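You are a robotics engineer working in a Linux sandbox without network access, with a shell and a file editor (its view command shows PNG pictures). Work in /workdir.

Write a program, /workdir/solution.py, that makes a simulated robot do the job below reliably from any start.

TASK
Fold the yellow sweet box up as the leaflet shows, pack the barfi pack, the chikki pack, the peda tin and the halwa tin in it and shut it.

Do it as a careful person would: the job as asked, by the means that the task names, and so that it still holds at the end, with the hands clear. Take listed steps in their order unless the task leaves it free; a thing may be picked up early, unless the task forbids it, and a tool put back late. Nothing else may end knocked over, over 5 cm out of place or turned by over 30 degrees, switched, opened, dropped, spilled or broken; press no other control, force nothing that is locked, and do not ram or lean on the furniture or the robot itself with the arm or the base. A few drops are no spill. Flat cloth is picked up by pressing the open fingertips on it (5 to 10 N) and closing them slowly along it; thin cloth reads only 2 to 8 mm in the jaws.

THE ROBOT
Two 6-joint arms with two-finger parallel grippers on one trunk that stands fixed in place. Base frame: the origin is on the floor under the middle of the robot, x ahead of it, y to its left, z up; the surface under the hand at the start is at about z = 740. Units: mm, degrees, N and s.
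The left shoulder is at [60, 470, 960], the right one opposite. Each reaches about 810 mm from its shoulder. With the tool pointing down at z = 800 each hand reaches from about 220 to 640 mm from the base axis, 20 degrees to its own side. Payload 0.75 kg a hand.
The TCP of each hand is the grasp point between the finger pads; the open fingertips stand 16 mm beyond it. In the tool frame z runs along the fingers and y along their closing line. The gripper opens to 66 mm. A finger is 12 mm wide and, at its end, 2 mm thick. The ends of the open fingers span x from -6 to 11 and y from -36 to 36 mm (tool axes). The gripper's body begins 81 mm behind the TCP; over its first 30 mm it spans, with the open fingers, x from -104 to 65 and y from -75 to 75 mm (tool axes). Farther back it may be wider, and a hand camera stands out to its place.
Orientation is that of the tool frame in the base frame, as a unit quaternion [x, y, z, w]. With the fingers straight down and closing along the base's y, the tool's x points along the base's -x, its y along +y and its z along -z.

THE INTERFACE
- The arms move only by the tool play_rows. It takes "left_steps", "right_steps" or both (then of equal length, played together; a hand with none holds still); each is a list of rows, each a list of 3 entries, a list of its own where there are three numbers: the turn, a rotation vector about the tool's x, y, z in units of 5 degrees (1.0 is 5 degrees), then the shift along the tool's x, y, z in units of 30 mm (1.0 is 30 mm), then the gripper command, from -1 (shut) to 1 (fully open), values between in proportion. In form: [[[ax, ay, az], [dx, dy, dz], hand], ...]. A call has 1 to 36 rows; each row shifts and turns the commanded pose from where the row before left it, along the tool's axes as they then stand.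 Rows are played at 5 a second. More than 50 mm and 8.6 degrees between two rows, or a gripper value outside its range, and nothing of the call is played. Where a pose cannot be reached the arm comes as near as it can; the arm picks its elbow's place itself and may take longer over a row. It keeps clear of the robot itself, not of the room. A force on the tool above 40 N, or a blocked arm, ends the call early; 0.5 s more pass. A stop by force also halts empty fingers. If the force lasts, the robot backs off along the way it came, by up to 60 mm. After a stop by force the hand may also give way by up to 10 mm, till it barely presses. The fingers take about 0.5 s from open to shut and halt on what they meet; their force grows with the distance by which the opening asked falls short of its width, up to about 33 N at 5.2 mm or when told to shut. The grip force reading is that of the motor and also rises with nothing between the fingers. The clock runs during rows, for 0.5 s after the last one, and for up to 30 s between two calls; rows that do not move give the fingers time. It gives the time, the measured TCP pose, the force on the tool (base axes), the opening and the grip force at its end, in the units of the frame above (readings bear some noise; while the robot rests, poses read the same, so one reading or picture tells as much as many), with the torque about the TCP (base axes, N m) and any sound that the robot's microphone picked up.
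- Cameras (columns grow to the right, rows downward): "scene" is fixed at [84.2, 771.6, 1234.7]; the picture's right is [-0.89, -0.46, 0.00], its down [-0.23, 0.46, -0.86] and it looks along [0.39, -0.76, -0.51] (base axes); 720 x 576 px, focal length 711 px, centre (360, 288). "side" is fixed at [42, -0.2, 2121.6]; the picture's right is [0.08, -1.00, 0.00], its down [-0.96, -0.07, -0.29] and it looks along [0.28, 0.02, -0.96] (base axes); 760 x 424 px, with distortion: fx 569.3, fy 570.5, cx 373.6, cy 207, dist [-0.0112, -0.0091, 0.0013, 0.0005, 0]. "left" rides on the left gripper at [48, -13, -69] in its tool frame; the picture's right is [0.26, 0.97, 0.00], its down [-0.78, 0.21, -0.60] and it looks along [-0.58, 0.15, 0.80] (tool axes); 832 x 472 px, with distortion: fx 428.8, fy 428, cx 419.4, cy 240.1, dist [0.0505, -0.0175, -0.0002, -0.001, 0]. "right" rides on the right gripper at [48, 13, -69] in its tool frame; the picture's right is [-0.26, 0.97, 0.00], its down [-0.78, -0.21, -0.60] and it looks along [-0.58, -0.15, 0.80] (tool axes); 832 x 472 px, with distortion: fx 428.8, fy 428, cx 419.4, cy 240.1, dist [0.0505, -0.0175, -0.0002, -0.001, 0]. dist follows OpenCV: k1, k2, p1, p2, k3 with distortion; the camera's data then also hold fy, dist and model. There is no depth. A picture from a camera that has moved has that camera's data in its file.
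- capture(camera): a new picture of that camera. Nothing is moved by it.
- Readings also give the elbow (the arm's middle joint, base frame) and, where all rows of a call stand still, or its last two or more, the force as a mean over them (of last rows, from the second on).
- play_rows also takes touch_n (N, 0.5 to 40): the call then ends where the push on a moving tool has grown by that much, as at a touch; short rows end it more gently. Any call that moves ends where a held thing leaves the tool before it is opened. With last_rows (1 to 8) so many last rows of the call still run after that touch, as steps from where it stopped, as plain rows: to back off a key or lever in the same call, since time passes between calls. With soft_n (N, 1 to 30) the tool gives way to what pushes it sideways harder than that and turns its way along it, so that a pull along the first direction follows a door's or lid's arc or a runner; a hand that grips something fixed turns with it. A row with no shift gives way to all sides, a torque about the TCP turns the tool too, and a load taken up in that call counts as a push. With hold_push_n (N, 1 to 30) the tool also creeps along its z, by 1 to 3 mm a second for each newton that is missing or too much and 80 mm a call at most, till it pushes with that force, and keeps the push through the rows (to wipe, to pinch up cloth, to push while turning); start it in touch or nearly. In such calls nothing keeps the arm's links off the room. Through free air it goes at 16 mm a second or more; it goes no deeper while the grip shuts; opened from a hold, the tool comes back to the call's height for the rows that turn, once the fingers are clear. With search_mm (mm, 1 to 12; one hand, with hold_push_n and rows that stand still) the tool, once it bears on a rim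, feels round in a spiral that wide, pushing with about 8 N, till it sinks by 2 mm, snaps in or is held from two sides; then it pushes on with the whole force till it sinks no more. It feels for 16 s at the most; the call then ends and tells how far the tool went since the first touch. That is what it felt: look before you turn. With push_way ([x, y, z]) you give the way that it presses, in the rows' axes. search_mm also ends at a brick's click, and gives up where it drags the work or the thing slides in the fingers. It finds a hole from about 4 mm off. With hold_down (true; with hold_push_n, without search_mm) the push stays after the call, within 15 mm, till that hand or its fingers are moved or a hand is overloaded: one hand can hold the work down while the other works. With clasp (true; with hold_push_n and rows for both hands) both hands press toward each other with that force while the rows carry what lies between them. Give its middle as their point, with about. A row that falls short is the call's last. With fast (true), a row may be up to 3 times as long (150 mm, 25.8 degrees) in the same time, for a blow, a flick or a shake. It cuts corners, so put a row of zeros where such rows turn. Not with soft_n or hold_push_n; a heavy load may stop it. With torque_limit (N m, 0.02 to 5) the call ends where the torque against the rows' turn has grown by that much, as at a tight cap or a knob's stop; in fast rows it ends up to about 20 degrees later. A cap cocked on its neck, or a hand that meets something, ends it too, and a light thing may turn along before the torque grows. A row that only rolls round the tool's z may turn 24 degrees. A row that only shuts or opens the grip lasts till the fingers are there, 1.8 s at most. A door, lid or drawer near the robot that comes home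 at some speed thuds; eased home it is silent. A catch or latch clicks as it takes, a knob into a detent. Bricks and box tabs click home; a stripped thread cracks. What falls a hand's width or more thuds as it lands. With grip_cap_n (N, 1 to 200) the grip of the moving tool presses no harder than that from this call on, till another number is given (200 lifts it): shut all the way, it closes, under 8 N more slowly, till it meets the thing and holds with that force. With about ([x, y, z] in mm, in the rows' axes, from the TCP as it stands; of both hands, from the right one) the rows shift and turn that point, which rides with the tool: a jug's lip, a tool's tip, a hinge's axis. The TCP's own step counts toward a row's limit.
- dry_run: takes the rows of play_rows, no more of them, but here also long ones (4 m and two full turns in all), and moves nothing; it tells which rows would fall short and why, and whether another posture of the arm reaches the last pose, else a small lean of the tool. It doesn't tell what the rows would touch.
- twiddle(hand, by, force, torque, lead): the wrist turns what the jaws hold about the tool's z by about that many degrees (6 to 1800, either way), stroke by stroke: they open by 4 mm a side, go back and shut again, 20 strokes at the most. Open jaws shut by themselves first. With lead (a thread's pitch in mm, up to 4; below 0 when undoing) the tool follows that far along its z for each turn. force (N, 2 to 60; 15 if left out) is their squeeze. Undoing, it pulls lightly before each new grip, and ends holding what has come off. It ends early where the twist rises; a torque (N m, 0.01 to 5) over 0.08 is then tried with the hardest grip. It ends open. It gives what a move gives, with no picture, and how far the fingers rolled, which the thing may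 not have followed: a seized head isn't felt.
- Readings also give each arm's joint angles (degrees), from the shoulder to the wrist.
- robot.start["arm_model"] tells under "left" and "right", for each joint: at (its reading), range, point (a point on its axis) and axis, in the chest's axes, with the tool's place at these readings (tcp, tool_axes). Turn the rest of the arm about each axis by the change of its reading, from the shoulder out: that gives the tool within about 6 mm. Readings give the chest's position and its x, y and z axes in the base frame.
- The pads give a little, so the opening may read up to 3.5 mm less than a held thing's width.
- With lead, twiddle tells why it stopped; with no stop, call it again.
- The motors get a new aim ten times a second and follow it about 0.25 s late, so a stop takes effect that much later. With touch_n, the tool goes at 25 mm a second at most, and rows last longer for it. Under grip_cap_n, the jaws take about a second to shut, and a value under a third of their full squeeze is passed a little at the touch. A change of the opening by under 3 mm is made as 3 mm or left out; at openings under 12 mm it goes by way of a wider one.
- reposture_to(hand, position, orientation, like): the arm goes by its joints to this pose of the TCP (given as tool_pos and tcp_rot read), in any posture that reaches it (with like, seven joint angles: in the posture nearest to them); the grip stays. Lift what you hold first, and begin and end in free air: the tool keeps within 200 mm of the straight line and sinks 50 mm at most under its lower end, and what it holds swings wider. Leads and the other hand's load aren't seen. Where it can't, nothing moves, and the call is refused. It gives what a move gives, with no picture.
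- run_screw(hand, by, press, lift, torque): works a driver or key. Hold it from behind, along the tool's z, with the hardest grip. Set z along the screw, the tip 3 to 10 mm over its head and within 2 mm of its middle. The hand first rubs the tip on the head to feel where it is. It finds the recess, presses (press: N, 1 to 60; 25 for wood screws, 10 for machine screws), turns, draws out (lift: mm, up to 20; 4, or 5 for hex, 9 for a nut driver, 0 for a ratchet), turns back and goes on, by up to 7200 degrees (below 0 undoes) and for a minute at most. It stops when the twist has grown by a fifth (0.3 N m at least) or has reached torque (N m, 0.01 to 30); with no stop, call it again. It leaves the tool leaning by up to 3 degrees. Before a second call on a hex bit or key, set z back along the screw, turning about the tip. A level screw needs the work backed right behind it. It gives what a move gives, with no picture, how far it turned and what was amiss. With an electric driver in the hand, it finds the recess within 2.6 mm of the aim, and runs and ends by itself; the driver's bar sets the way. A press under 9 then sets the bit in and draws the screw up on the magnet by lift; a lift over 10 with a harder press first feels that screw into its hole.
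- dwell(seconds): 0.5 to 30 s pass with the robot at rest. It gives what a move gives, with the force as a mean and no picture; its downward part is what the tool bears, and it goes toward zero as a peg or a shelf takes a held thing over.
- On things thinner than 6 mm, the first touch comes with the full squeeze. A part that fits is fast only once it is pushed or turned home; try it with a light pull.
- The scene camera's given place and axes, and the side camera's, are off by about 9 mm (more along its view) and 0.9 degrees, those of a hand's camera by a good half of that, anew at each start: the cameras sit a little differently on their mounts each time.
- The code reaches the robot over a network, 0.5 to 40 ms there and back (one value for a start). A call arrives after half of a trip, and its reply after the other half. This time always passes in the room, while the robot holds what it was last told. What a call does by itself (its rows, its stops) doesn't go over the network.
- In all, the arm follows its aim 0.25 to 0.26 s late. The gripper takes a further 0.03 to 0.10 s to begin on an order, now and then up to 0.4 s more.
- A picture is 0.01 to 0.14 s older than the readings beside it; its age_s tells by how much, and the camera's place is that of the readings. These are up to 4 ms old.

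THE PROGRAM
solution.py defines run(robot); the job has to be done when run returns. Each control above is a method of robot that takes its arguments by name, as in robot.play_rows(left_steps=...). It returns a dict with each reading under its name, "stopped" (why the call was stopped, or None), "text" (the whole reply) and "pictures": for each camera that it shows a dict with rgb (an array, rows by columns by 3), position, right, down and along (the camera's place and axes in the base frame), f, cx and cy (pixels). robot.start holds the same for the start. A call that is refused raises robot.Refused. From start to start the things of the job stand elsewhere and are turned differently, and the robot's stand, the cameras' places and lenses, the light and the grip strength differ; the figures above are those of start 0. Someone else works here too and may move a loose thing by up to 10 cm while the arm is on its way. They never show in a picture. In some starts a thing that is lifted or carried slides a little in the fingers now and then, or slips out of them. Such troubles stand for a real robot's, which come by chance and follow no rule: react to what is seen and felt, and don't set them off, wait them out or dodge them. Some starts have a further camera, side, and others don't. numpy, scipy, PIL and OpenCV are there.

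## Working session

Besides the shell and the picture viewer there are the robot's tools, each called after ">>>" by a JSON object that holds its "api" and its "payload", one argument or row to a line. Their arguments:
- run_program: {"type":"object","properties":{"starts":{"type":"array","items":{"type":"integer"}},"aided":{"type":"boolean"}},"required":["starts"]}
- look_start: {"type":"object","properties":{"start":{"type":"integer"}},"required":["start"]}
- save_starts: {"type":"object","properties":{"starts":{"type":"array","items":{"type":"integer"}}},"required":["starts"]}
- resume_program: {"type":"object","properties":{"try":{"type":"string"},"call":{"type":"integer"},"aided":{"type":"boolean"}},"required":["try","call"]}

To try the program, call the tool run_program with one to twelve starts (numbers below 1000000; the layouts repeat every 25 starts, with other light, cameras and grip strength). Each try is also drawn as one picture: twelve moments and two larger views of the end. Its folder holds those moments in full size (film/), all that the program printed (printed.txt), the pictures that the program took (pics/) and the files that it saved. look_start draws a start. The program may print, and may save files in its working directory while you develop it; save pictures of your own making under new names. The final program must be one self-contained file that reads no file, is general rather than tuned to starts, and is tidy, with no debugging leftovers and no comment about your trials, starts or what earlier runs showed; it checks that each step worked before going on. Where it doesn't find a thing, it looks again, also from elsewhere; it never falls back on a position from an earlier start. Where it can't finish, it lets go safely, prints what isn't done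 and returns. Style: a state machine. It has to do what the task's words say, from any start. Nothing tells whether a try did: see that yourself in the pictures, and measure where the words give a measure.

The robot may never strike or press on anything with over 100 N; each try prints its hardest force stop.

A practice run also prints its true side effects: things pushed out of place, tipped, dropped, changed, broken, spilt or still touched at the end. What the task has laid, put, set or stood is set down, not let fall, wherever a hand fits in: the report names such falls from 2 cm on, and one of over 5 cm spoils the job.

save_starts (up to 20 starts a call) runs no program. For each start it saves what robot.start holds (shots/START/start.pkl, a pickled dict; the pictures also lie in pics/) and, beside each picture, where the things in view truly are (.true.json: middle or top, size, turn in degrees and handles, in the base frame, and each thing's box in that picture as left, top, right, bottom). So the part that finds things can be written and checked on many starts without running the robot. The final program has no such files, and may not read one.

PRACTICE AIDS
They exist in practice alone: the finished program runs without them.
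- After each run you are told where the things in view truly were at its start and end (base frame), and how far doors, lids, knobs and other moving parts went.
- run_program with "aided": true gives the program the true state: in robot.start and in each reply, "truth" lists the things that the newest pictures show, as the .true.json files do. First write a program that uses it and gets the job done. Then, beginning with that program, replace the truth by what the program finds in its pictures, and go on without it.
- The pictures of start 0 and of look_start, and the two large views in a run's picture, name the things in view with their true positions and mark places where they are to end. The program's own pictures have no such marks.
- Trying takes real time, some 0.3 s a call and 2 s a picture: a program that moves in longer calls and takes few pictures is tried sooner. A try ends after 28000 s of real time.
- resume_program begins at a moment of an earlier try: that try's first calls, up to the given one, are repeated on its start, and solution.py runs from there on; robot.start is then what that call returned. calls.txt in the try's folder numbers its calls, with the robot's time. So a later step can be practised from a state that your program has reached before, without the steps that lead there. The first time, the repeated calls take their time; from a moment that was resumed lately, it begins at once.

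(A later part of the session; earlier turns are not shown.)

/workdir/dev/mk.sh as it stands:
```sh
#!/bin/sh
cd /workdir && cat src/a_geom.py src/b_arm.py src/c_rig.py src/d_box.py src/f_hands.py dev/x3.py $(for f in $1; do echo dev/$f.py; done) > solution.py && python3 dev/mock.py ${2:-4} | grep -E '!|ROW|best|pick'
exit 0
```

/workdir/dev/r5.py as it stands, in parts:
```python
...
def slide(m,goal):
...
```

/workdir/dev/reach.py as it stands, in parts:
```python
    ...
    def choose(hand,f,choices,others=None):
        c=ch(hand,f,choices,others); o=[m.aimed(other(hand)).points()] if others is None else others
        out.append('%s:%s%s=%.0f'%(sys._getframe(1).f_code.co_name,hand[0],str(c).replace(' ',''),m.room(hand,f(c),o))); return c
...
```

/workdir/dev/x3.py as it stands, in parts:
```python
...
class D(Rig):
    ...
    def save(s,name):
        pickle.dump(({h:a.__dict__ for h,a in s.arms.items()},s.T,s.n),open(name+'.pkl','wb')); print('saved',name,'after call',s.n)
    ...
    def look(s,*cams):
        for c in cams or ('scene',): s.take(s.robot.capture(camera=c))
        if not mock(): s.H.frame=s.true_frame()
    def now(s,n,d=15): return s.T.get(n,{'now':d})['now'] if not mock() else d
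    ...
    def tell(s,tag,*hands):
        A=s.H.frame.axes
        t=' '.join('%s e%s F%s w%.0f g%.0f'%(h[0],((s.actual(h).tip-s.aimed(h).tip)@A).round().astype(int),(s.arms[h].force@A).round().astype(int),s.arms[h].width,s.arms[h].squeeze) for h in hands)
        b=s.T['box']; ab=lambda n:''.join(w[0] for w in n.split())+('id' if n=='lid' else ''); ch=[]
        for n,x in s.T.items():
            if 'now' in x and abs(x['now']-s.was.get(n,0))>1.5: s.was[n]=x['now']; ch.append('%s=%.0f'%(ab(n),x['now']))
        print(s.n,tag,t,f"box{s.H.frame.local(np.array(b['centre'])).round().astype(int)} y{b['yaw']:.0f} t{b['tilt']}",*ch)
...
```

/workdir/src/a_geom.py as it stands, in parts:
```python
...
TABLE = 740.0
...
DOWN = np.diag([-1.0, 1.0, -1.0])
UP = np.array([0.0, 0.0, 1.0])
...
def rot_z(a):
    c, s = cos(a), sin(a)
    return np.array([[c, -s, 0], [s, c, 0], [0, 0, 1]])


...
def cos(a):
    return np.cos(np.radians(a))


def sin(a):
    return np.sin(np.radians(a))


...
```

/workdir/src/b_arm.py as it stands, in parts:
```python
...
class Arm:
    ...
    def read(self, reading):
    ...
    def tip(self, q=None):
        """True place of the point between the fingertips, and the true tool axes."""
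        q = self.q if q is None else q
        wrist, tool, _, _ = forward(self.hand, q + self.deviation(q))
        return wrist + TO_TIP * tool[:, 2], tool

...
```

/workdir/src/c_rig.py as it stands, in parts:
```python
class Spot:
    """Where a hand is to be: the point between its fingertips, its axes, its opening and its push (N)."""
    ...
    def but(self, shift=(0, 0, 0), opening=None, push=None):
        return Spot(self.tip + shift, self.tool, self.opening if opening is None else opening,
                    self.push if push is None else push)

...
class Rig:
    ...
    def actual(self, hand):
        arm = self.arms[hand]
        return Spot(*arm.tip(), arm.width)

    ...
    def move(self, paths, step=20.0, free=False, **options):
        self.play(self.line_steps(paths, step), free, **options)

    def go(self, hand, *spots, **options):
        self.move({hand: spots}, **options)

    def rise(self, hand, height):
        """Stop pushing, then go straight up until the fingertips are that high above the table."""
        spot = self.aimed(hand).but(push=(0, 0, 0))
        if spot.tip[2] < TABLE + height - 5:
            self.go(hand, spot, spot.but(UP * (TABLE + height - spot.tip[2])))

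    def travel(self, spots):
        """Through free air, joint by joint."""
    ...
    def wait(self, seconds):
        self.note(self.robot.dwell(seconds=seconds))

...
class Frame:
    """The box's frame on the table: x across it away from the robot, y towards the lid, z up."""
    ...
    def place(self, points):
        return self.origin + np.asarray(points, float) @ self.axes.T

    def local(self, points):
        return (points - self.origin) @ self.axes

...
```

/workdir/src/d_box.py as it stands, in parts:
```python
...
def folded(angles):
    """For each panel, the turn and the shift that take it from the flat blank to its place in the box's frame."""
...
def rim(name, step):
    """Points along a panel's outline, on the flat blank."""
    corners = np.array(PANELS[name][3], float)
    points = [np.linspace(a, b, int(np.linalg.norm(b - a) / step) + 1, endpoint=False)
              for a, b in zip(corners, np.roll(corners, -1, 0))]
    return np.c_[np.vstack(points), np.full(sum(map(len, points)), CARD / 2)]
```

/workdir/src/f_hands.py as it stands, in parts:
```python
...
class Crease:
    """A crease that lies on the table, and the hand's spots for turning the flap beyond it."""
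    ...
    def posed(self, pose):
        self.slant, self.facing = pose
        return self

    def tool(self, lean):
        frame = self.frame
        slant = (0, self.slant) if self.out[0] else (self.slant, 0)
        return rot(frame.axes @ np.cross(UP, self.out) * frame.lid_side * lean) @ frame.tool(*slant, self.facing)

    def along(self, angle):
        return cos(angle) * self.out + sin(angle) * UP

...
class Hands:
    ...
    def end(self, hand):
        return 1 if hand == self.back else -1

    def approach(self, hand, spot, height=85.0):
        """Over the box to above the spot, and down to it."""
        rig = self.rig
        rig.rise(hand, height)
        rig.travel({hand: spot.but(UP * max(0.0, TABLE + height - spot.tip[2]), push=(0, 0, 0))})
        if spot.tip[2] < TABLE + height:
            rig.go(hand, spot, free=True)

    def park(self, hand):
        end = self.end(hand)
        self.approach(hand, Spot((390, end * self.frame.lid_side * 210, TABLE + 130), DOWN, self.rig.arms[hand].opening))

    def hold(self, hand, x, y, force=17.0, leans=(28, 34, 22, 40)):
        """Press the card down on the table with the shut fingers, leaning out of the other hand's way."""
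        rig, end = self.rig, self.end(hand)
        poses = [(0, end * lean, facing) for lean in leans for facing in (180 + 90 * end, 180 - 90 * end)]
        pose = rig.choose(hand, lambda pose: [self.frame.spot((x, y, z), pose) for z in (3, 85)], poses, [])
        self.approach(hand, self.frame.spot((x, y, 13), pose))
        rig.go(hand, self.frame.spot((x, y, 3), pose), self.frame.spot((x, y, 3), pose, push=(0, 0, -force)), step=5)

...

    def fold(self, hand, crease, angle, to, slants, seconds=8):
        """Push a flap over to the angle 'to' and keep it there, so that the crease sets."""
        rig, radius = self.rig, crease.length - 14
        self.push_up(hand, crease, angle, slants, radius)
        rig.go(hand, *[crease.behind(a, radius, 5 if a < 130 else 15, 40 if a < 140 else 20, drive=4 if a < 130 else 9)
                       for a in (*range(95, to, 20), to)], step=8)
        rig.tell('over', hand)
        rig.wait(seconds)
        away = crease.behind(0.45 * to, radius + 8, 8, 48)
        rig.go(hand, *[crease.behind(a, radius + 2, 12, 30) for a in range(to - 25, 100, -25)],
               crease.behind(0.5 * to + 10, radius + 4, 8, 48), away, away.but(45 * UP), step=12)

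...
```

>>> {"api": "resume_program", "payload": {
  "try": "050_start4",
  "call": 223,
  "aided": true
}}

```text
start 4: the program ran to its end; ended at 621 s after 24 calls; force stops 0; side effects: none; picture: runs/056_start4/film.png
truly, at the start (base frame, mm): yellow sweet box middle [381.0, -28.0, 741.0], turned 13.0 degrees; barfi pack middle [377.0, -422.0, 751.0], turned -134.0 degrees; yellow sweet box inside top [381.0, -26.0, 743.0], turned 13.0 degrees; chikki pack middle [495.0, -452.0, 750.0], turned -146.0 degrees; peda tin middle [536.0, 279.0, 751.0], turned -115.0 degrees; halwa tin middle [580.0, 379.0, 751.0], turned -88.0 degrees; yellow sweet box lid middle [338.0, 157.0, 741.0], turned to -0.0 degrees (shut 90.0, open 0.0); yellow sweet box back wall middle [359.0, 67.0, 741.0], turned to -0.0 degrees (shut 90.0, open 0.0); yellow sweet box left lid wing middle [243.0, 137.0, 741.0], turned to 0.0 degrees (shut 90.0, open 0.0); yellow sweet box left front ear middle [300.0, -147.0, 741.0], turned to -0.0 degrees (shut 90.0, open 0.0); yellow sweet box left back ear middle [255.0, 42.0, 741.0], turned to 0.0 degrees (shut 90.0, open 0.0); yellow sweet box lid flap middle [318.0, 242.0, 741.0], turned to 0.0 degrees (shut 90.0, open 0.0); yellow sweet box front wall middle [404.0, -122.0, 741.0], turned to -0.0 degrees (shut 90.0, open 0.0); yellow sweet box right lid wing middle [431.0, 182.0, 741.0], turned to 0.0 degrees (shut 90.0, open 0.0); yellow sweet box wall top middle [410.0, -150.0, 741.0], turned to -0.0 degrees (shut 90.0, open 0.0); yellow sweet box inner wall middle [417.0, -178.0, 741.0], turned to -0.0 degrees (shut 90.0, open 0.0)
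truly, at the end (base frame, mm): yellow sweet box middle [377.0, -16.0, 741.0], turned 2.0 degrees; barfi pack middle [377.0, -422.0, 751.0], turned -134.0 degrees; yellow sweet box inside top [377.0, -14.0, 743.0], turned 2.0 degrees; chikki pack middle [495.0, -452.0, 750.0], turned -146.0 degrees; peda tin middle [536.0, 279.0, 751.0], turned -115.0 degrees; halwa tin middle [580.0, 379.0, 751.0], turned -88.0 degrees; yellow sweet box lid flap middle [375.0, 30.0, 898.0], turned to 102.5 degrees (shut 90.0, open 0.0); yellow sweet box wall top middle [380.0, -85.0, 793.0], turned to 84.0 degrees (shut 90.0, open 0.0); yellow sweet box front wall middle [380.0, -88.0, 767.0], turned to 89.5 degrees (shut 90.0, open 0.0); yellow sweet box inner wall middle [380.0, -81.0, 768.0], turned to 95.2 degrees (shut 90.0, open 0.0); yellow sweet box lid middle [374.0, 68.0, 845.0], turned to 56.6 degrees (shut 90.0, open 0.0); yellow sweet box right lid wing middle [447.0, 52.0, 842.0], turned to 102.4 degrees (shut 90.0, open 0.0); yellow sweet box left lid wing middle [299.0, 46.0, 842.0], turned to 95.2 degrees (shut 90.0, open 0.0); yellow sweet box left side middle [296.0, -19.0, 767.0], turned to 90.1 degrees (shut 90.0, open 0.0); yellow sweet box right side middle [459.0, -13.0, 767.0], turned to 89.7 degrees (shut 90.0, open 0.0); yellow sweet box left back ear middle [321.0, 51.0, 767.0], turned to 88.4 degrees (shut 90.0, open 0.0)
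truly, parts that move: yellow sweet box lid turns from 90 (shut) to 0 (open) degrees: -0 at the start, -0.9 to 94.5 on the way, 56.6 at the end; yellow sweet box back wall turns from 90 (shut) to 0 (open) degrees: -0 at the start, -1.5 to 90.5 on the way, 85.4 at the end; yellow sweet box left lid wing turns from 90 (shut) to 0 (open) degrees: 0 at the start, 0 to 161.6 on the way, 95.2 at the end; yellow sweet box left front ear turns from 90 (shut) to 0 (open) degrees: -0 at the start, -0 to 89.6 on the way, 89.6 at the end; yellow sweet box left back ear turns from 90 (shut) to 0 (open) degrees: 0 at the start, 0 to 90 on the way, 88.4 at the end; yellow sweet box lid flap turns from 90 (shut) to 0 (open) degrees: 0 at the start, 0 to 172 on the way, 102.5 at the end; yellow sweet box front wall turns from 90 (shut) to 0 (open) degrees: -0 at the start, -0 to 89.6 on the way, 89.5 at the end; yellow sweet box right lid wing turns from 90 (shut) to 0 (open) degrees: 0 at the start, 0 to 172 on the way, 102.4 at the end
226 holder r e[-1 -1 -3] F[ 4  2 20] w0 g20 box[0 0 2] y2 t1 bw=32 llw=95 lfe=90 lbe=89 lf=103 fw=90 rlw=102 wt=84 iw=95 rfe=90 rbe=85 ls=90 rs=90
233 k l e[-2 -2 -1] F[-5  6  3] w0 g19 r e[-2 -3 -5] F[ 1 -1 20] w0 g20 box[0 0 1] y2 t0 lid=77 bw=90
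237 press l e[-4  1 -6] F[-3  5  3] w0 g18 box[0 0 1] y2 t0 lid=92
240 press l e[-4  1 -8] F[ 4 -5 11] w0 g19 box[0 0 1] y2 t0
244 off l e[-1  0 -2] F[ 0 -1 -4] w0 g18 box[0 0 1] y2 t0 lid=74 bw=85 rbe=89
247 end  box[0 0 1] y2 t0 lid=57
```

```bash
cd /workdir; python3 - <<'E'
p='src/f_hands.py'; s=open(p).read()
s=s.replace("def fold(self, hand, crease, angle, to, slants, seconds=8):","def fold(self, hand, crease, angle, to, slants, seconds=8, drive=9):").replace("drive=4 if a < 130 else 9)","drive=4 if a < 130 else drive)")
open(p,'w').write(s)
E
cat > dev/r3.py <<'E'
def raise_lid(m,wing):
    H=m.H; rig=m; F=H.frame; hand=H.back
    c=Crease(F,(-77.1,185),(-1,0),42.5)
    def spot(pose,back,opening,r=17):
        c.posed(pose)
        turn,shift=folded({'back':back})['lid']
        return Spot(F.place(turn@(c.point+1.5*UP+r*c.along(wing))+shift),F.axes@turn@F.axes.T@c.tool(6),opening)
    H.hold(H.front,25,-15,leans=(28,22))
    pose=rig.choose(hand,lambda pose:[spot(pose,b,0) for b in (0,20,40,60,85)],[(sl,f) for sl in (42,) for f in (90,270)]); print('pick',pose)
    first=spot(pose,0,36)
    H.approach(hand,first.but(-55*first.tool[:,2]))
    rig.go(hand,first,first.but(opening=0),first.but(opening=0),step=10,grip_cap_n=12); m.tell('grip',hand)
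    rig.go(hand,*[spot(pose,b,0) for b in (15,30,45,60,75,85)],step=10); rig.wait(6); m.look(); m.tell('up',hand,H.front)
    last=spot(pose,85,40)
    rig.go(hand,last,last,Spot(last.tip+50*UP,spot(pose,55,40).tool,40),grip_cap_n=200); m.look(); m.tell('off',hand)
def pack(m,hand,name,goal,across):
    H=m.H; F=H.frame; t=m.T[name]; w=t['size'][1]; c=np.array([*t['centre'][:2],TABLE])
    def put(pose,z,opening): return F.spot((*goal,z),pose,opening)
    def get(ch,z,opening):
        pose,turn=ch
        return Spot(c+z*UP,rot_z(turn)@F.tool(*pose),opening)
    poses=[(-l,0,f) for l in (0,8,16) for f in (180,0)] if across else [(0,H.end(hand)*l,f) for l in (0,) for f in (90,270)]
    turns=[t['yaw']-F.yaw+k for k in (0,180)] if across else [0,30,-30,60,-60,90,-90,120,-120]
    pl=folded({'back':35,'flap':60,'far wing':90,'near wing':90}); W=np.vstack([F.place(rim(n,10)@pl[n][0].T+pl[n][1]) for n in ('lid','flap','far wing','near wing')])
    ch=m.choose(hand,lambda ch:[put(ch[0],8,w),put(ch[0],90,w),get(ch,6,66),get(ch,85,66),get(ch,45,66)],[(p,a) for p in poses for a in turns],[W]); print('pick',ch)
    H.approach(hand,get(ch,6,66),170); m.go(hand,get(ch,6,0),get(ch,6,0),grip_cap_n=12); m.tell('grip',hand)
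    z=m.actual(hand).tip[2]-TABLE
    m.go(hand,get(ch,170,0)); m.travel({hand:put(ch[0],170,0)})
    m.go(hand,put(ch[0],z+30,0),free=True); m.go(hand,put(ch[0],z+3,0),put(ch[0],z+3,0).but(push=-2*UP),step=4); m.tell('down',hand)
    m.go(hand,put(ch[0],z+3,w+7),put(ch[0],z+3,w+7),put(ch[0],90,w+7),step=10,grip_cap_n=200)
    m.look(); print(name,F.local(np.array(m.T[name]['centre'])),m.T[name]['yaw'],m.T[name]['tilt'])
E
cat > dev/e19.py <<'E'
RESUME='/workdir/runs/049_start4/prised2.pkl'
def run(robot):
    m=D(robot); H=m.H
    H.hold(R,0,140,leans=(28,22,34))
    for sx,name in ((-1,'left lid wing'),(1,'right lid wing')):
        H.fold(L,Crease(H.frame,(sx*77.1,208),(sx,0),42.5),m.now(name),148,(10,15,20,25),8,5); m.look(); m.tell(name,L)
    m.save('wings')
    H.fold(L,Crease(H.frame,(0,255.6),(0,1),42.2),m.now('lid flap'),112,(0,-8,8,-16,16),3); m.look(); m.tell('flap',L)
    H.park(L); m.rise(R,85)
    slide(m,Frame(385,25,0,1)); m.look(); m.tell('look'); m.save('flap')
    raise_lid(m,m.now('left lid wing',88)); H.approach(L,Spot((390,260,TABLE+170),DOWN,66),170); H.park(R); m.look(); m.tell('raised'); m.save('raised')
    pack(m,R,'barfi pack',(32,-17),True); pack(m,R,'chikki pack',(-33,-17),True); H.park(R)
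    pack(m,L,'peda tin',(30,37),False); pack(m,L,'halwa tin',(-30,37),False); H.approach(L,Spot((390,260,TABLE+170),DOWN,66),170); m.look(); m.tell('packed'); m.save('packed')
E
dev/mk.sh "r3 r5 e19"
```

```text
pick (0, 0, 180)
pick (42, 270)
pick ((-8, 0, 180), -134.0)
  !call 226 hands 102 table 234 margin -3 x 305 pack run
pick ((0, 0, 180), -146.0)
  !call 232 hands 102 table 154 margin -3 x 324 go rise
  !call 233 hands 110 table 235 margin -1 x 324 approach pack
pick ((0, 0, 270), -30)
pick ((0, 0, 90), 0)
```

```bash
cd /workdir; sed -i 's/H.approach(hand,get(ch,6,66),170)/hh=100 if across else 170; H.approach(hand,get(ch,6,66),hh)/; s/m.go(hand,get(ch,170,0)); m.travel({hand:put(ch\[0\],170,0)})/m.go(hand,get(ch,hh,0)); m.travel({hand:put(ch[0],hh,0)})/' dev/r3.py; dev/mk.sh "r3 r5 e19"
```

```text
pick (0, 0, 180)
pick (42, 270)
pick ((-8, 0, 180), -134.0)
pick ((0, 0, 180), -146.0)
pick ((0, 0, 270), -30)
pick ((0, 0, 90), 0)
```

>>> {"api": "resume_program", "payload": {
  "try": "049_start4",
  "call": 168,
  "aided": true
}}

```text
start 4: the program ran to its end; ended at 673 s after 95 calls; force stops 0; side effects: none; picture: runs/057_start4/film.png
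truly, at the start (base frame, mm): yellow sweet box middle [381.0, -28.0, 741.0], turned 13.0 degrees; barfi pack middle [377.0, -422.0, 751.0], turned -134.0 degrees; yellow sweet box inside top [381.0, -26.0, 743.0], turned 13.0 degrees; chikki pack middle [495.0, -452.0, 750.0], turned -146.0 degrees; peda tin middle [536.0, 279.0, 751.0], turned -115.0 degrees; halwa tin middle [580.0, 379.0, 751.0], turned -88.0 degrees; yellow sweet box lid middle [338.0, 157.0, 741.0], turned to -0.0 degrees (shut 90.0, open 0.0); yellow sweet box back wall middle [359.0, 67.0, 741.0], turned to -0.0 degrees (shut 90.0, open 0.0); yellow sweet box left lid wing middle [243.0, 137.0, 741.0], turned to 0.0 degrees (shut 90.0, open 0.0); yellow sweet box left front ear middle [300.0, -147.0, 741.0], turned to -0.0 degrees (shut 90.0, open 0.0); yellow sweet box left back ear middle [255.0, 42.0, 741.0], turned to 0.0 degrees (shut 90.0, open 0.0); yellow sweet box lid flap middle [318.0, 242.0, 741.0], turned to 0.0 degrees (shut 90.0, open 0.0); yellow sweet box front wall middle [404.0, -122.0, 741.0], turned to -0.0 degrees (shut 90.0, open 0.0); yellow sweet box right lid wing middle [431.0, 182.0, 741.0], turned to 0.0 degrees (shut 90.0, open 0.0); yellow sweet box wall top middle [410.0, -150.0, 741.0], turned to -0.0 degrees (shut 90.0, open 0.0); yellow sweet box inner wall middle [417.0, -178.0, 741.0], turned to -0.0 degrees (shut 90.0, open 0.0)
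truly, at the end (base frame, mm): yellow sweet box middle [385.0, 18.0, 741.0], turned 0.0 degrees; barfi pack middle [415.0, 5.0, 754.0], turned 0.0 degrees; yellow sweet box inside top [385.0, 20.0, 743.0], turned 0.0 degrees; chikki pack middle [353.0, 3.0, 764.0], turned 0.0 degrees; peda tin middle [416.0, 57.0, 754.0], turned 124.0 degrees; halwa tin middle [355.0, 52.0, 754.0], turned -88.0 degrees; yellow sweet box lid flap middle [387.0, 250.0, 854.0], turned to 58.6 degrees (shut 90.0, open 0.0); yellow sweet box lid middle [386.0, 192.0, 800.0], turned to -1.0 degrees (shut 90.0, open 0.0); yellow sweet box right lid wing middle [462.0, 185.0, 818.0], turned to 92.5 degrees (shut 90.0, open 0.0); yellow sweet box left lid wing middle [307.0, 186.0, 818.0], turned to 84.8 degrees (shut 90.0, open 0.0); yellow sweet box wall top middle [385.0, -50.0, 793.0], turned to 81.7 degrees (shut 90.0, open 0.0); yellow sweet box front wall middle [385.0, -53.0, 767.0], turned to 89.5 degrees (shut 90.0, open 0.0); yellow sweet box inner wall middle [385.0, -46.0, 768.0], turned to 97.4 degrees (shut 90.0, open 0.0); yellow sweet box left front ear middle [333.0, -50.0, 767.0], turned to 89.6 degrees (shut 90.0, open 0.0); yellow sweet box back wall middle [386.0, 112.0, 755.0], turned to 30.5 degrees (shut 90.0, open 0.0); yellow sweet box right back ear middle [439.0, 89.0, 767.0], turned to 84.8 degrees (shut 90.0, open 0.0)
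truly, parts that move: yellow sweet box lid turns from 90 (shut) to 0 (open) degrees: -0 at the start, -1 to 9.8 on the way, -1 at the end; yellow sweet box back wall turns from 90 (shut) to 0 (open) degrees: -0 at the start, -1.5 to 80.1 on the way, 30.5 at the end; yellow sweet box left lid wing turns from 90 (shut) to 0 (open) degrees: 0 at the start, 0 to 151.2 on the way, 84.8 at the end; yellow sweet box left front ear turns from 90 (shut) to 0 (open) degrees: -0 at the start, -0 to 89.6 on the way, 89.6 at the end; yellow sweet box left back ear turns from 90 (shut) to 0 (open) degrees: 0 at the start, 0 to 89 on the way, 89 at the end; yellow sweet box lid flap turns from 90 (shut) to 0 (open) degrees: 0 at the start, 0 to 106.3 on the way, 58.6 at the end; yellow sweet box front wall turns from 90 (shut) to 0 (open) degrees: -0 at the start, -0 to 89.8 on the way, 89.5 at the end; yellow sweet box right lid wing turns from 90 (shut) to 0 (open) degrees: 0 at the start, 0 to 155.9 on the way, 92.5 at the end
177 over l e[ 1 -1  0] F[ 0 -2  6] w20 g0 box[ 0 -1  2] y2 t0 llw=150 lfe=90 lbe=88 lf=24 fw=90 rlw=27 wt=79 iw=100 rfe=90 rbe=84 ls=90 rs=91
180 left lid wing l e[-1 -1  0] F[ 0  0 -6] w48 g0 box[0 0 2] y2 t0 llw=90
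185 over l e[-2  1 -4] F[-7  7  6] w19 g0 box[1 1 2] y3 t0 rlw=156
188 right lid wing l e[-1  0 -1] F[ 1  0 -5] w48 g0 box[0 0 2] y3 t0 rlw=93
saved wings after call 188
193 over l e[ 2  1 -1] F[-5  9  2] w41 g2 box[0 0 2] y3 t0 lf=105
196 flap l e[2 2 0] F[ 2 -1 -4] w48 g0 box[0 0 2] y3 t0 lf=59
pick (0, 0, 180)
205 look  box[0 0 2] y0 t0 wt=77 iw=102
saved flap after call 205
pick (42, 270)
211 grip l e[ 2 -1 -2] F[-2  0  1] w2 g13 box[-1 -4  3] y-1 t2 llw=84 wt=82 iw=99
214 up l e[ 0 -1  3] F[-4 10  4] w2 g13 r e[-3 -2 -2] F[ 1  3 24] w0 g17 box[0 0 1] y0 t0 lid=10 bw=80 rbe=89
216 off l e[-2  0 -3] F[  5 -11   0] w40 g0 box[0 0 1] y0 t0 lid=-1 bw=30 rbe=85
220 raised  box[0 0 1] y0 t0
saved raised after call 220
pick ((-8, 0, 180), -134.0)
223 grip r e[-1 -1 -2] F[-2 -1  1] w43 g13 box[0 0 1] y0 t0
228 down r e[-2  0  1] F[0 2 8] w43 g13 box[0 0 1] y0 t0
barfi pack [ 29. -13.  14.] 0.0 0
pick ((0, 0, 180), -146.0)
234 grip r e[0 0 0] F[0 0 5] w39 g12 box[0 0 1] y0 t0
238 down r e[-1  3 10] F[-6 -6 15] w39 g12 box[0 0 1] y0 t0
chikki pack [-32. -15.  24.] 0.0 21
pick ((0, 0, 90), 120)
244 grip l e[ 0 -1 -1] F[ 3 -1  4] w48 g13 box[0 0 1] y0 t0
248 down l e[0 0 0] F[-4  7  7] w48 g12 box[0 0 1] y0 t0
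peda tin [30. 39. 14.] 124.0 0
pick ((0, 0, 90), 0)
254 grip l e[0 1 0] F[-5  1  5] w48 g12 box[0 0 1] y0 t0
258 down l e[-1 -1  1] F[0 0 9] w48 g11 box[0 0 1] y0 t0
halwa tin [-30.  34.  14.] -88.0 0
263 packed  box[0 0 1] y0 t0
saved packed after call 263
```

```bash
cd /workdir; cat > dev/r6.py <<'E'
def shut2(m,b0,t0,flap):
    H=m.H; rig=m; hand=H.back; F=H.frame
    def lid_point(back,lid,r):
        turn,shift=folded({'back':back,'lid':lid})['lid']
        return turn@(0,122.6+r,0)+shift,-turn[:,2],turn[:,1]
    def behind(pose,back,lid,r,press=0,drive=0,lean=35):
        P,n,along=lid_point(back,lid,min(r,134.5)); d=max(r-134.5,0)
        tip=P+d*np.array([0,-sin(lean),-cos(lean)])+(2+0.45*d)*np.array([0,cos(lean),-sin(lean)])
        return F.spot(tip,(pose[0],lean,pose[1]),0,press*along-drive*n)
    def astride(pose,lid,down=3,forward=2,r=45,low=36):
        P,n,_=lid_point(90,lid,r); Q=np.array([0,73.1,low]); d=P-Q
        return F.spot((P+Q)/2,(pose[0],np.degrees(np.arctan2(d[2],-d[1])),pose[1]),np.linalg.norm(d),(0,-forward,-down))
    def nose(lid,flap,drive=0,off=0,r=30):
        turn,shift=folded({'back':90,'lid':lid,'flap':flap})['flap']
        return F.spot(turn@(0,255.6+r,-1-off)+shift,(0,-48,180),0,drive*turn[:,2])
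    def rest(z,f=0,y=-69): return F.spot((0,y,z),(0,-48,180),0,(0,0,-f))
    H.approach(H.front,rest(64)); rig.go(H.front,rest(55),rest(54.5,10),step=5); m.tell('holder',H.front)
    K=[(b0,t0,134.5+25,-1,0),(b0+10,t0+3,134.5+25,-1.5,1),(62,6,134.5+15,-1,1.5),(86,10,110,0,1.5),(90,25,90,0,2),(90,42,70,0,2)]
    def path(pose): return [behind(pose,*k) for k in K]+[astride(pose,50,r=52,low=42),astride(pose,63),astride(pose,90)]
    pose=rig.choose(hand,path,[(lx,f) for lx in (0,10,20,-10) for f in (180,0)]); print('pick',pose)
    P=path(pose); out=P[0].but(F.axes@(0,14,0),push=(0,0,0))
    rig.rise(hand,170); rig.travel({hand:out.but(UP*(TABLE+170-out.tip[2]))}); rig.go(hand,out,free=True)
    rig.go(hand,*P[:6],step=8); m.look('right'); m.tell('k',hand,H.front)
    rig.go(hand,P[6],step=6); m.look('right'); m.tell('astride',hand,H.front)
    rig.go(H.front,rest(58,0,-74),rest(66,0,-115),nose(63,flap,0,35))
    rig.go(hand,P[7],step=6); m.look('right'); m.tell('63',hand); m.save('astride')
    rig.go(H.front,nose(63,flap),nose(63,80,2),nose(63,95,4),nose(63,106,5),step=5); m.look('right','left'); m.tell('tuck',hand,H.front)
    rig.move({hand:[astride(pose,71,4)],H.front:[nose(71,103,5)]},3); m.look('right'); m.tell('71',hand,H.front)
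    rig.move({hand:[astride(pose,79,5)],H.front:[nose(79,101,4,r=20)]},3); m.look('right'); m.tell('79',hand,H.front)
    rig.go(H.front,nose(79,101,0,20,20),rest(100,0,-140)); m.look('right'); m.tell('away',hand)
    for f in (8,14):
        rig.go(hand,astride(pose,90,f),step=4); m.look('right'); m.tell('press',hand)
    rig.wait(8); a=astride(pose,90,0,0)
    rig.go(hand,a,a.but(F.axes@(0,6,25),66),step=4); m.look('right'); m.tell('off',hand)
    rig.rise(hand,200); m.wait(10); m.look(); m.tell('end')
E
cat > dev/e24.py <<'E'
RESUME='/workdir/runs/057_start4/packed.pkl'
def run(robot):
    m=D(robot); H=m.H
    shut2(m,m.now('back wall',30),m.now('lid',0),m.now('lid flap',59))
E
dev/mk.sh "r6 e24"
```

```text
pick (0, 180)
```

>>> {"api": "resume_program", "payload": {
  "try": "057_start4",
  "call": 263,
  "aided": true
}}

```text
start 4: the program ran to its end; ended at 737 s after 32 calls; force stops 0; side effects: none; picture: runs/058_start4/film.png
truly, at the start (base frame, mm): yellow sweet box middle [381.0, -28.0, 741.0], turned 13.0 degrees; barfi pack middle [377.0, -422.0, 751.0], turned -134.0 degrees; yellow sweet box inside top [381.0, -26.0, 743.0], turned 13.0 degrees; chikki pack middle [495.0, -452.0, 750.0], turned -146.0 degrees; peda tin middle [536.0, 279.0, 751.0], turned -115.0 degrees; halwa tin middle [580.0, 379.0, 751.0], turned -88.0 degrees; yellow sweet box lid middle [338.0, 157.0, 741.0], turned to -0.0 degrees (shut 90.0, open 0.0); yellow sweet box back wall middle [359.0, 67.0, 741.0], turned to -0.0 degrees (shut 90.0, open 0.0); yellow sweet box left lid wing middle [243.0, 137.0, 741.0], turned to 0.0 degrees (shut 90.0, open 0.0); yellow sweet box left front ear middle [300.0, -147.0, 741.0], turned to -0.0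 degrees (shut 90.0, open 0.0); yellow sweet box left back ear middle [255.0, 42.0, 741.0], turned to 0.0 degrees (shut 90.0, open 0.0); yellow sweet box lid flap middle [318.0, 242.0, 741.0], turned to 0.0 degrees (shut 90.0, open 0.0); yellow sweet box front wall middle [404.0, -122.0, 741.0], turned to -0.0 degrees (shut 90.0, open 0.0); yellow sweet box right lid wing middle [431.0, 182.0, 741.0], turned to 0.0 degrees (shut 90.0, open 0.0); yellow sweet box wall top middle [410.0, -150.0, 741.0], turned to -0.0 degrees (shut 90.0, open 0.0); yellow sweet box inner wall middle [417.0, -178.0, 741.0], turned to -0.0 degrees (shut 90.0, open 0.0)
truly, at the end (base frame, mm): yellow sweet box middle [390.0, -45.0, 741.0], turned 3.0 degrees; barfi pack middle [422.0, -57.0, 754.0], turned 4.0 degrees; yellow sweet box inside top [389.0, -43.0, 743.0], turned 3.0 degrees; chikki pack middle [359.0, -63.0, 753.0], turned 4.0 degrees; peda tin middle [419.0, -4.0, 754.0], turned 128.0 degrees; halwa tin middle [358.0, -13.0, 754.0], turned -84.0 degrees; yellow sweet box lid flap middle [381.0, 103.0, 918.0], turned to 58.0 degrees (shut 90.0, open 0.0); yellow sweet box wall top middle [394.0, -113.0, 793.0], turned to 79.5 degrees (shut 90.0, open 0.0); yellow sweet box front wall middle [394.0, -116.0, 767.0], turned to 89.5 degrees (shut 90.0, open 0.0); yellow sweet box inner wall middle [394.0, -109.0, 769.0], turned to 99.5 degrees (shut 90.0, open 0.0); yellow sweet box lid middle [382.0, 88.0, 839.0], turned to 20.3 degrees (shut 90.0, open 0.0); yellow sweet box right lid wing middle [459.0, 77.0, 850.0], turned to 92.5 degrees (shut 90.0, open 0.0); yellow sweet box left lid wing middle [303.0, 67.0, 850.0], turned to 80.7 degrees (shut 90.0, open 0.0); yellow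 sweet box left side middle [308.0, -50.0, 767.0], turned to 89.6 degrees (shut 90.0, open 0.0); yellow sweet box right side middle [471.0, -40.0, 767.0], turned to 89.8 degrees (shut 90.0, open 0.0); yellow sweet box left back ear middle [332.0, 21.0, 767.0], turned to 89.0 degrees (shut 90.0, open 0.0)
truly, parts that move: yellow sweet box lid turns from 90 (shut) to 0 (open) degrees: -0 at the start, -1 to 40.5 on the way, 20.3 at the end; yellow sweet box back wall turns from 90 (shut) to 0 (open) degrees: -0 at the start, -1.5 to 90.6 on the way, 70.8 at the end; yellow sweet box left lid wing turns from 90 (shut) to 0 (open) degrees: 0 at the start, 0 to 151.2 on the way, 80.7 at the end; yellow sweet box left front ear turns from 90 (shut) to 0 (open) degrees: -0 at the start, -0 to 89.6 on the way, 89.6 at the end; yellow sweet box left back ear turns from 90 (shut) to 0 (open) degrees: 0 at the start, 0 to 92.2 on the way, 89 at the end; yellow sweet box lid flap turns from 90 (shut) to 0 (open) degrees: 0 at the start, 0 to 106.3 on the way, 58 at the end; yellow sweet box front wall turns from 90 (shut) to 0 (open) degrees: -0 at the start, -0 to 89.8 on the way, 89.5 at the end; yellow sweet box right lid wing turns from 90 (shut) to 0 (open) degrees: 0 at the start, 0 to 155.9 on the way, 92.5 at the end
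266 holder r e[ -5  -8 -16] F[1 1 2] w0 g19 box[0 0 1] y0 t0 bw=30 llw=85 lfe=90 lbe=89 lf=59 fw=90 rlw=92 wt=82 iw=97 rfe=90 rbe=85 ls=90 rs=90
pick (0, 180)
271 k l e[1 0 2] F[-4  6  4] w0 g19 r e[ -6 -10 -19] F[0 0 2] w0 g20 box[0 0 1] y0 t0 lid=35 bw=90 rbe=90
273 astride l e[ 2 -2  3] F[1 1 8] w61 g2 r e[ -5 -12 -20] F[ 0 -2  2] w0 g20 box[0 0 1] y0 t0 lid=40
276 63 l e[ 4 -1  7] F[-4  8 13] w57 g3 box[0 0 1] y0 t0 wt=80 iw=100
saved astride after call 276
279 tuck l e[ 5 -2  7] F[-3  6 11] w57 g2 r e[-5  3  1] F[-4 -4  2] w0 g19 box[0 0 1] y0 t0 llw=82
281 71 l e[ 6  0 13] F[-3  7 10] w54 g1 r e[-5  6  2] F[1 0 3] w0 g20 box[0 0 1] y0 t0
283 79 l e[ 9 -4 16] F[-7 11 21] w53 g3 r e[-6  6  2] F[1 0 2] w0 g19 box[0 0 1] y0 t0 lbe=92
285 away l e[ 9 -3 16] F[-5  8 21] w53 g3 box[0 0 1] y0 t0
287 press l e[10  0 12] F[-6 11 20] w50 g1 box[0 0 1] y1 t0
289 press l e[10  3  8] F[ 2  4 28] w50 g2 box[0 0 1] y1 t0 rbe=92
292 off l e[ 0  1 -2] F[ 7 -6 -5] w66 g0 box[0 0 1] y3 t0 lid=23 bw=71 lbe=89 rbe=88
295 end  box[0 0 1] y3 t0 lid=20
```

```bash
cd /workdir; sed -i 's/m.now(name),148,/m.now(name),154,/; s/(32,-17),True/(35,-17),True/; s/(-33,-17),True/(-36,-17),True/' dev/e19.py; sed -i 's/@c.tool(6),opening)/@c.tool(90-wing),opening)/' dev/r3.py; sed -i 's/def rest(z,f=0,y=-69)/def rest(z,f=0,y=-61)/; s/rest(58,0,-74),rest(66,0,-115)/rest(60,0,-66),rest(66,0,-115)/' dev/r6.py
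echo "    shut2(m,m.now('back wall',30),m.now('lid',0),m.now('lid flap',59))" >> dev/e19.py; sed -i 's/Frame(385,25,0,1)/Frame(380,35,0,1)/' dev/e19.py;  dev/mk.sh "r3 r5 r6 e19"
```

```text
pick (0, 0, 180)
pick (42, 90)
pick ((-16, 0, 180), -134.0)
pick ((0, 0, 180), -146.0)
pick ((0, 0, 90), 60)
pick ((0, 0, 90), 0)
pick (0, 180)
```

>>> {"api": "resume_program", "payload": {
  "try": "049_start4",
  "call": 168,
  "aided": true
}}

```text
start 4: the program ran to its end; ended at 742 s after 129 calls; force stops 0; side effects: none; picture: runs/059_start4/film.png
truly, at the start (base frame, mm): yellow sweet box middle [381.0, -28.0, 741.0], turned 13.0 degrees; barfi pack middle [377.0, -422.0, 751.0], turned -134.0 degrees; yellow sweet box inside top [381.0, -26.0, 743.0], turned 13.0 degrees; chikki pack middle [495.0, -452.0, 750.0], turned -146.0 degrees; peda tin middle [536.0, 279.0, 751.0], turned -115.0 degrees; halwa tin middle [580.0, 379.0, 751.0], turned -88.0 degrees; yellow sweet box lid middle [338.0, 157.0, 741.0], turned to -0.0 degrees (shut 90.0, open 0.0); yellow sweet box back wall middle [359.0, 67.0, 741.0], turned to -0.0 degrees (shut 90.0, open 0.0); yellow sweet box left lid wing middle [243.0, 137.0, 741.0], turned to 0.0 degrees (shut 90.0, open 0.0); yellow sweet box left front ear middle [300.0, -147.0, 741.0], turned to -0.0 degrees (shut 90.0, open 0.0); yellow sweet box left back ear middle [255.0, 42.0, 741.0], turned to 0.0 degrees (shut 90.0, open 0.0); yellow sweet box lid flap middle [318.0, 242.0, 741.0], turned to 0.0 degrees (shut 90.0, open 0.0); yellow sweet box front wall middle [404.0, -122.0, 741.0], turned to -0.0 degrees (shut 90.0, open 0.0); yellow sweet box right lid wing middle [431.0, 182.0, 741.0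], turned to 0.0 degrees (shut 90.0, open 0.0); yellow sweet box wall top middle [410.0, -150.0, 741.0], turned to -0.0 degrees (shut 90.0, open 0.0); yellow sweet box inner wall middle [417.0, -178.0, 741.0], turned to -0.0 degrees (shut 90.0, open 0.0)
truly, at the end (base frame, mm): yellow sweet box middle [378.0, 39.0, 741.0], turned -1.0 degrees; barfi pack middle [411.0, 23.0, 754.0], turned -1.0 degrees; yellow sweet box inside top [378.0, 41.0, 743.0], turned -1.0 degrees; chikki pack middle [342.0, 22.0, 753.0], turned -1.0 degrees; peda tin middle [410.0, 75.0, 754.0], turned -176.0 degrees; halwa tin middle [348.0, 74.0, 754.0], turned -89.0 degrees; yellow sweet box lid flap middle [379.0, 93.0, 921.0], turned to 48.0 degrees (shut 90.0, open 0.0); yellow sweet box wall top middle [376.0, -29.0, 793.0], turned to 82.5 degrees (shut 90.0, open 0.0); yellow sweet box lid middle [379.0, 127.0, 846.0], turned to 51.9 degrees (shut 90.0, open 0.0); yellow sweet box front wall middle [376.0, -33.0, 767.0], turned to 89.5 degrees (shut 90.0, open 0.0); yellow sweet box inner wall middle [376.0, -26.0, 768.0], turned to 96.6 degrees (shut 90.0, open 0.0); yellow sweet box right lid wing middle [454.0, 106.0, 845.0], turned to 96.9 degrees (shut 90.0, open 0.0); yellow sweet box left lid wing middle [303.0, 109.0, 845.0], turned to 93.1 degrees (shut 90.0, open 0.0); yellow sweet box right back ear middle [432.0, 108.0, 767.0], turned to 87.0 degrees (shut 90.0, open 0.0); yellow sweet box left back ear middle [326.0, 109.0, 767.0], turned to 89.0 degrees (shut 90.0, open 0.0); yellow sweet box back wall middle [379.0, 127.0, 762.0], turned to 51.5 degrees (shut 90.0, open 0.0)
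truly, parts that move: yellow sweet box lid turns from 90 (shut) to 0 (open) degrees: -0 at the start, -1.3 to 87 on the way, 51.9 at the end; yellow sweet box back wall turns from 90 (shut) to 0 (open) degrees: -0 at the start, -1.5 to 90.5 on the way, 51.5 at the end; yellow sweet box left lid wing turns from 90 (shut) to 0 (open) degrees: 0 at the start, 0 to 157.3 on the way, 93.1 at the end; yellow sweet box left front ear turns from 90 (shut) to 0 (open) degrees: -0 at the start, -0 to 89.6 on the way, 89.6 at the end; yellow sweet box left back ear turns from 90 (shut) to 0 (open) degrees: 0 at the start, 0 to 90 on the way, 89 at the end; yellow sweet box lid flap turns from 90 (shut) to 0 (open) degrees: 0 at the start, 0 to 107.1 on the way, 48 at the end; yellow sweet box front wall turns from 90 (shut) to 0 (open) degrees: -0 at the start, -0 to 89.7 on the way, 89.5 at the end; yellow sweet box right lid wing turns from 90 (shut) to 0 (open) degrees: 0 at the start, 0 to 163.4 on the way, 96.9 at the end
93
185 over l e[-4  2 -4] F[-6  6  6] w20 g0 box[0 1 2] y2 t0 rlw=163
188 right lid wing l e[ 0  0 -3] F[ 3 -3 -4] w48 g0 box[0 0 2] y2 t0 rlw=97
saved wings after call 188
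193 over l e[ 2  1 -1] F[-6  8  2] w41 g2 box[0 0 2] y2 t0 lf=106
196 flap l e[ 1  1 -1] F[ 1 -1 -5] w48 g0 box[0 0 2] y2 t0 lf=59
pick (0, 0, 180)
205 look  box[0 0 1] y0 t0 wt=77 iw=102
saved flap after call 205
pick (42, 90)
212 grip l e[ 2  0 -1] F[-2  1  2] w2 g14 box[-1 -6  3] y-1 t1 wt=84 iw=97
215 up l e[0 0 5] F[-5 10  6] w2 g13 r e[-3 -2 -2] F[ 1  4 23] w0 g19 box[0 0 1] y0 t0 lid=14 bw=75 rbe=89
217 off l e[-1  1 -1] F[  6 -10   0] w40 g0 box[0 0 1] y0 t0 lid=-1 bw=27 rbe=85
221 raised  box[0 0 1] y0 t0
saved raised after call 221
pick ((-8, 0, 180), -134.0)
224 grip r e[-1 -1 -2] F[1 0 4] w43 g12 box[0 0 1] y0 t0
229 down r e[-1  0  2] F[-4 -6  8] w43 g12 box[1 1 1] y0 t0
barfi pack [ 34. -14.  14.] 0.0 0
pick ((0, 0, 180), -146.0)
236 grip r e[ 1  0 -1] F[0 0 5] w39 g12 box[0 0 1] y0 t0
240 down r e[-1 -1  2] F[-4 -6  8] w39 g12 box[0 0 1] y0 t0
chikki pack [-35. -17.  13.] 1.0 0
pick ((0, 0, 90), 60)
246 grip l e[1 0 0] F[1 0 5] w48 g12 box[0 0 1] y0 t0
250 down l e[-2  0  0] F[-7  8  8] w48 g12 box[0 0 1] y0 t0
peda tin [30. 37. 14.] -175.0 0
pick ((0, 0, 90), 0)
256 grip l e[ 1  2 -1] F[-4  1  5] w48 g12 box[0 0 1] y0 t0
260 down l e[-1  0  1] F[-4  4  8] w48 g12 box[0 0 1] y0 t0
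halwa tin [-31.  34.  14.] -87.0 0
265 packed  box[0 0 1] y0 t0
saved packed after call 265
268 holder r e[-1  0 -3] F[ 2  2 11] w0 g18 box[0 0 1] y0 t0
pick (0, 180)
273 k l e[ 0 -1  2] F[-4  5  3] w0 g20 r e[-1  0 -3] F[ 2  2 13] w0 g17 box[0 0 1] y0 t0 lid=39 bw=90 rbe=90
275 astride l e[ -2 -13  17] F[-2  3 24] w58 g0 r e[-1  0 -3] F[ 2  2 12] w0 g17 box[0 0 1] y0 t0 lid=59 lbe=90
278 63 l e[ -1 -16  20] F[-5  2 24] w57 g0 box[0 0 1] y0 t0 lid=85 lf=43
saved astride after call 278
281 tuck l e[  0 -16  20] F[-4  1 23] w57 g0 r e[-4  3  0] F[-5 -5  1] w0 g18 box[0 0 1] y0 t0
283 71 l e[  0 -12  20] F[-5  1 11] w54 g0 r e[-5  5  2] F[1 1 4] w0 g17 box[0 0 1] y0 t0 lid=87 bw=87
285 79 l e[  0 -15  19] F[-5  3 21] w53 g0 r e[-5  6  5] F[0 2 3] w0 g18 box[0 0 1] y0 t0 bw=89 lf=37
287 away l e[  1 -15  19] F[-5  3 22] w53 g0 box[0 0 1] y-1 t0 lf=32
289 press l e[  1 -15  18] F[-4  1 26] w48 g0 box[0 0 1] y-1 t0
291 press l e[  2 -14  18] F[ 2 -3 35] w47 g0 box[0 0 1] y-1 t0
294 off l e[-3  1 -2] F[ 3 -4 -4] w66 g0 box[0 0 1] y-1 t0 lid=71 bw=85 lf=48
297 end  box[0 0 1] y-1 t0 lid=52 bw=52 rbe=87
```

```bash
cd /workdir; python3 - <<'E'
p='dev/r6.py'; s=open(p).read()
s=s.replace("""tip=P+d*np.array([0,-sin(lean),-cos(lean)])+(2+0.45*d)*np.array([0,cos(lean),-sin(lean)])
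        return F.spot(tip,(pose[0],lean,pose[1]),0,""","""tip=P+d*np.array([0,-sin(lean),-cos(lean)])+(35+0.45*d)*np.array([0,cos(lean),-sin(lean)])
        return F.spot(tip,(pose[0],lean,pose[1]),66,""")
s=s.replace("(90,25,90,0,2),(90,42,70,0,2)]","(90,25,85,0,2),(90,40,56,0,2.5,42)]").replace("astride(pose,50,r=52,low=42)","behind(pose,90,48,48,0,3,46)")
open(p,'w').write(s)
E
sed -i 's/057_start4/059_start4/' dev/e24.py; dev/mk.sh "r6 e24"
```

```text
pick (0, 180)
```

>>> {"api": "resume_program", "payload": {
  "try": "059_start4",
  "call": 265,
  "aided": true
}}

```text
start 4: the program ran to its end; ended at 742 s after 32 calls; force stops 0; side effects: none; picture: runs/060_start4/film.png
truly, at the start (base frame, mm): yellow sweet box middle [381.0, -28.0, 741.0], turned 13.0 degrees; barfi pack middle [377.0, -422.0, 751.0], turned -134.0 degrees; yellow sweet box inside top [381.0, -26.0, 743.0], turned 13.0 degrees; chikki pack middle [495.0, -452.0, 750.0], turned -146.0 degrees; peda tin middle [536.0, 279.0, 751.0], turned -115.0 degrees; halwa tin middle [580.0, 379.0, 751.0], turned -88.0 degrees; yellow sweet box lid middle [338.0, 157.0, 741.0], turned to -0.0 degrees (shut 90.0, open 0.0); yellow sweet box back wall middle [359.0, 67.0, 741.0], turned to -0.0 degrees (shut 90.0, open 0.0); yellow sweet box left lid wing middle [243.0, 137.0, 741.0], turned to 0.0 degrees (shut 90.0, open 0.0); yellow sweet box left front ear middle [300.0, -147.0, 741.0], turned to -0.0 degrees (shut 90.0, open 0.0); yellow sweet box left back ear middle [255.0, 42.0, 741.0], turned to 0.0 degrees (shut 90.0, open 0.0); yellow sweet box lid flap middle [318.0, 242.0, 741.0], turned to 0.0 degrees (shut 90.0, open 0.0); yellow sweet box front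 wall middle [404.0, -122.0, 741.0], turned to -0.0 degrees (shut 90.0, open 0.0); yellow sweet box right lid wing middle [431.0, 182.0, 741.0], turned to 0.0 degrees (shut 90.0, open 0.0); yellow sweet box wall top middle [410.0, -150.0, 741.0], turned to -0.0 degrees (shut 90.0, open 0.0); yellow sweet box inner wall middle [417.0, -178.0, 741.0], turned to -0.0 degrees (shut 90.0, open 0.0)
truly, at the end (base frame, mm): yellow sweet box middle [380.0, 24.0, 741.0], turned 0.0 degrees; yellow sweet box inside top [380.0, 26.0, 743.0], turned 0.0 degrees; chikki pack middle [345.0, 7.0, 753.0], turned 0.0 degrees; peda tin middle [412.0, 62.0, 754.0], turned -175.0 degrees; halwa tin middle [350.0, 59.0, 754.0], turned -88.0 degrees; yellow sweet box wall top middle [380.0, -44.0, 793.0], turned to 82.6 degrees (shut 90.0, open 0.0); yellow sweet box front wall middle [380.0, -48.0, 767.0], turned to 89.5 degrees (shut 90.0, open 0.0); yellow sweet box inner wall middle [380.0, -41.0, 768.0], turned to 96.5 degrees (shut 90.0, open 0.0); yellow sweet box lid flap middle [380.0, -36.0, 765.0], turned to 84.6 degrees (shut 90.0, open 0.0); yellow sweet box lid middle [380.0, 31.0, 789.0], turned to 95.1 degrees (shut 90.0, open 0.0); yellow sweet box left side middle [299.0, 25.0, 767.0], turned to 90.1 degrees (shut 90.0, open 0.0); yellow sweet box left lid wing middle [304.0, 29.0, 770.0], turned to 93.1 degrees (shut 90.0, open 0.0); yellow sweet box right lid wing middle [455.0, 29.0, 770.0], turned to 96.7 degrees (shut 90.0, open 0.0); yellow sweet box right side middle [462.0, 24.0, 767.0], turned to 89.8 degrees (shut 90.0, open 0.0); yellow sweet box back wall middle [380.0, 97.0, 767.0], turned to 87.7 degrees (shut 90.0, open 0.0); yellow sweet box right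 back ear middle [433.0, 92.0, 767.0], turned to 89.5 degrees (shut 90.0, open 0.0)
truly, parts that move: yellow sweet box lid turns from 90 (shut) to 0 (open) degrees: -0 at the start, -1.3 to 95.1 on the way, 95.1 at the end; yellow sweet box back wall turns from 90 (shut) to 0 (open) degrees: -0 at the start, -1.5 to 90.5 on the way, 87.7 at the end; yellow sweet box left lid wing turns from 90 (shut) to 0 (open) degrees: 0 at the start, 0 to 157.3 on the way, 93.1 at the end; yellow sweet box left front ear turns from 90 (shut) to 0 (open) degrees: -0 at the start, -0 to 89.6 on the way, 89.6 at the end; yellow sweet box left back ear turns from 90 (shut) to 0 (open) degrees: 0 at the start, 0 to 90 on the way, 89.5 at the end; yellow sweet box lid flap turns from 90 (shut) to 0 (open) degrees: 0 at the start, 0 to 111 on the way, 84.6 at the end; yellow sweet box front wall turns from 90 (shut) to 0 (open) degrees: -0 at the start, -0 to 89.7 on the way, 89.5 at the end; yellow sweet box right lid wing turns from 90 (shut) to 0 (open) degrees: 0 at the start, 0 to 163.4 on the way, 96.7 at the end
268 holder r e[-2 -1 -3] F[ 3  3 12] w0 g17 box[0 0 1] y0 t0 bw=27 llw=93 lfe=90 lbe=89 lf=59 fw=90 rlw=97 wt=83 iw=96 rfe=90 rbe=85 ls=90 rs=90
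pick (0, 180)
273 k l e[-1 -2  1] F[-2  1  4] w66 g0 r e[-2 -1 -3] F[ 2  2 13] w0 g17 box[0 0 1] y0 t0 lid=37 bw=90 rbe=90
275 astride l e[-1 -3  1] F[ 0 -1  6] w66 g0 r e[-2 -1 -3] F[ 1  1 13] w0 g17 box[0 0 1] y0 t0 lid=46
278 63 l e[ 0  0 -1] F[-5  6  5] w56 g0 box[0 0 1] y0 t0 lid=58
saved astride after call 278
281 tuck l e[ 0  0 -1] F[-4  5  4] w56 g0 r e[-1  1  0] F[-5 -7  3] w0 g18 box[0 0 1] y0 t0 lf=111
283 71 l e[0 2 0] F[ 1  1 -2] w56 g1 r e[-3  3  2] F[ 1 -1  3] w0 g18 box[0 0 1] y0 t0 lid=66
285 79 l e[0 2 0] F[-5  6  5] w53 g0 r e[-1  1  1] F[ 0 -2  2] w0 g17 box[0 0 1] y0 t0 lid=77 bw=88 lf=104
287 away l e[ 0  2 -1] F[-5  5  5] w53 g0 box[0 0 1] y0 t0 lid=79 lf=95
289 press l e[-2  2 -4] F[-4  4  4] w50 g1 box[0 0 1] y0 t0 lid=95
291 press l e[-1  3 -4] F[ 5 -3 14] w51 g2 box[0 0 1] y0 t0
294 off l e[-2  0  0] F[ 6 -7 -5] w64 g0 box[0 0 1] y0 t0
297 end  box[0 0 1] y0 t0 lf=85
```

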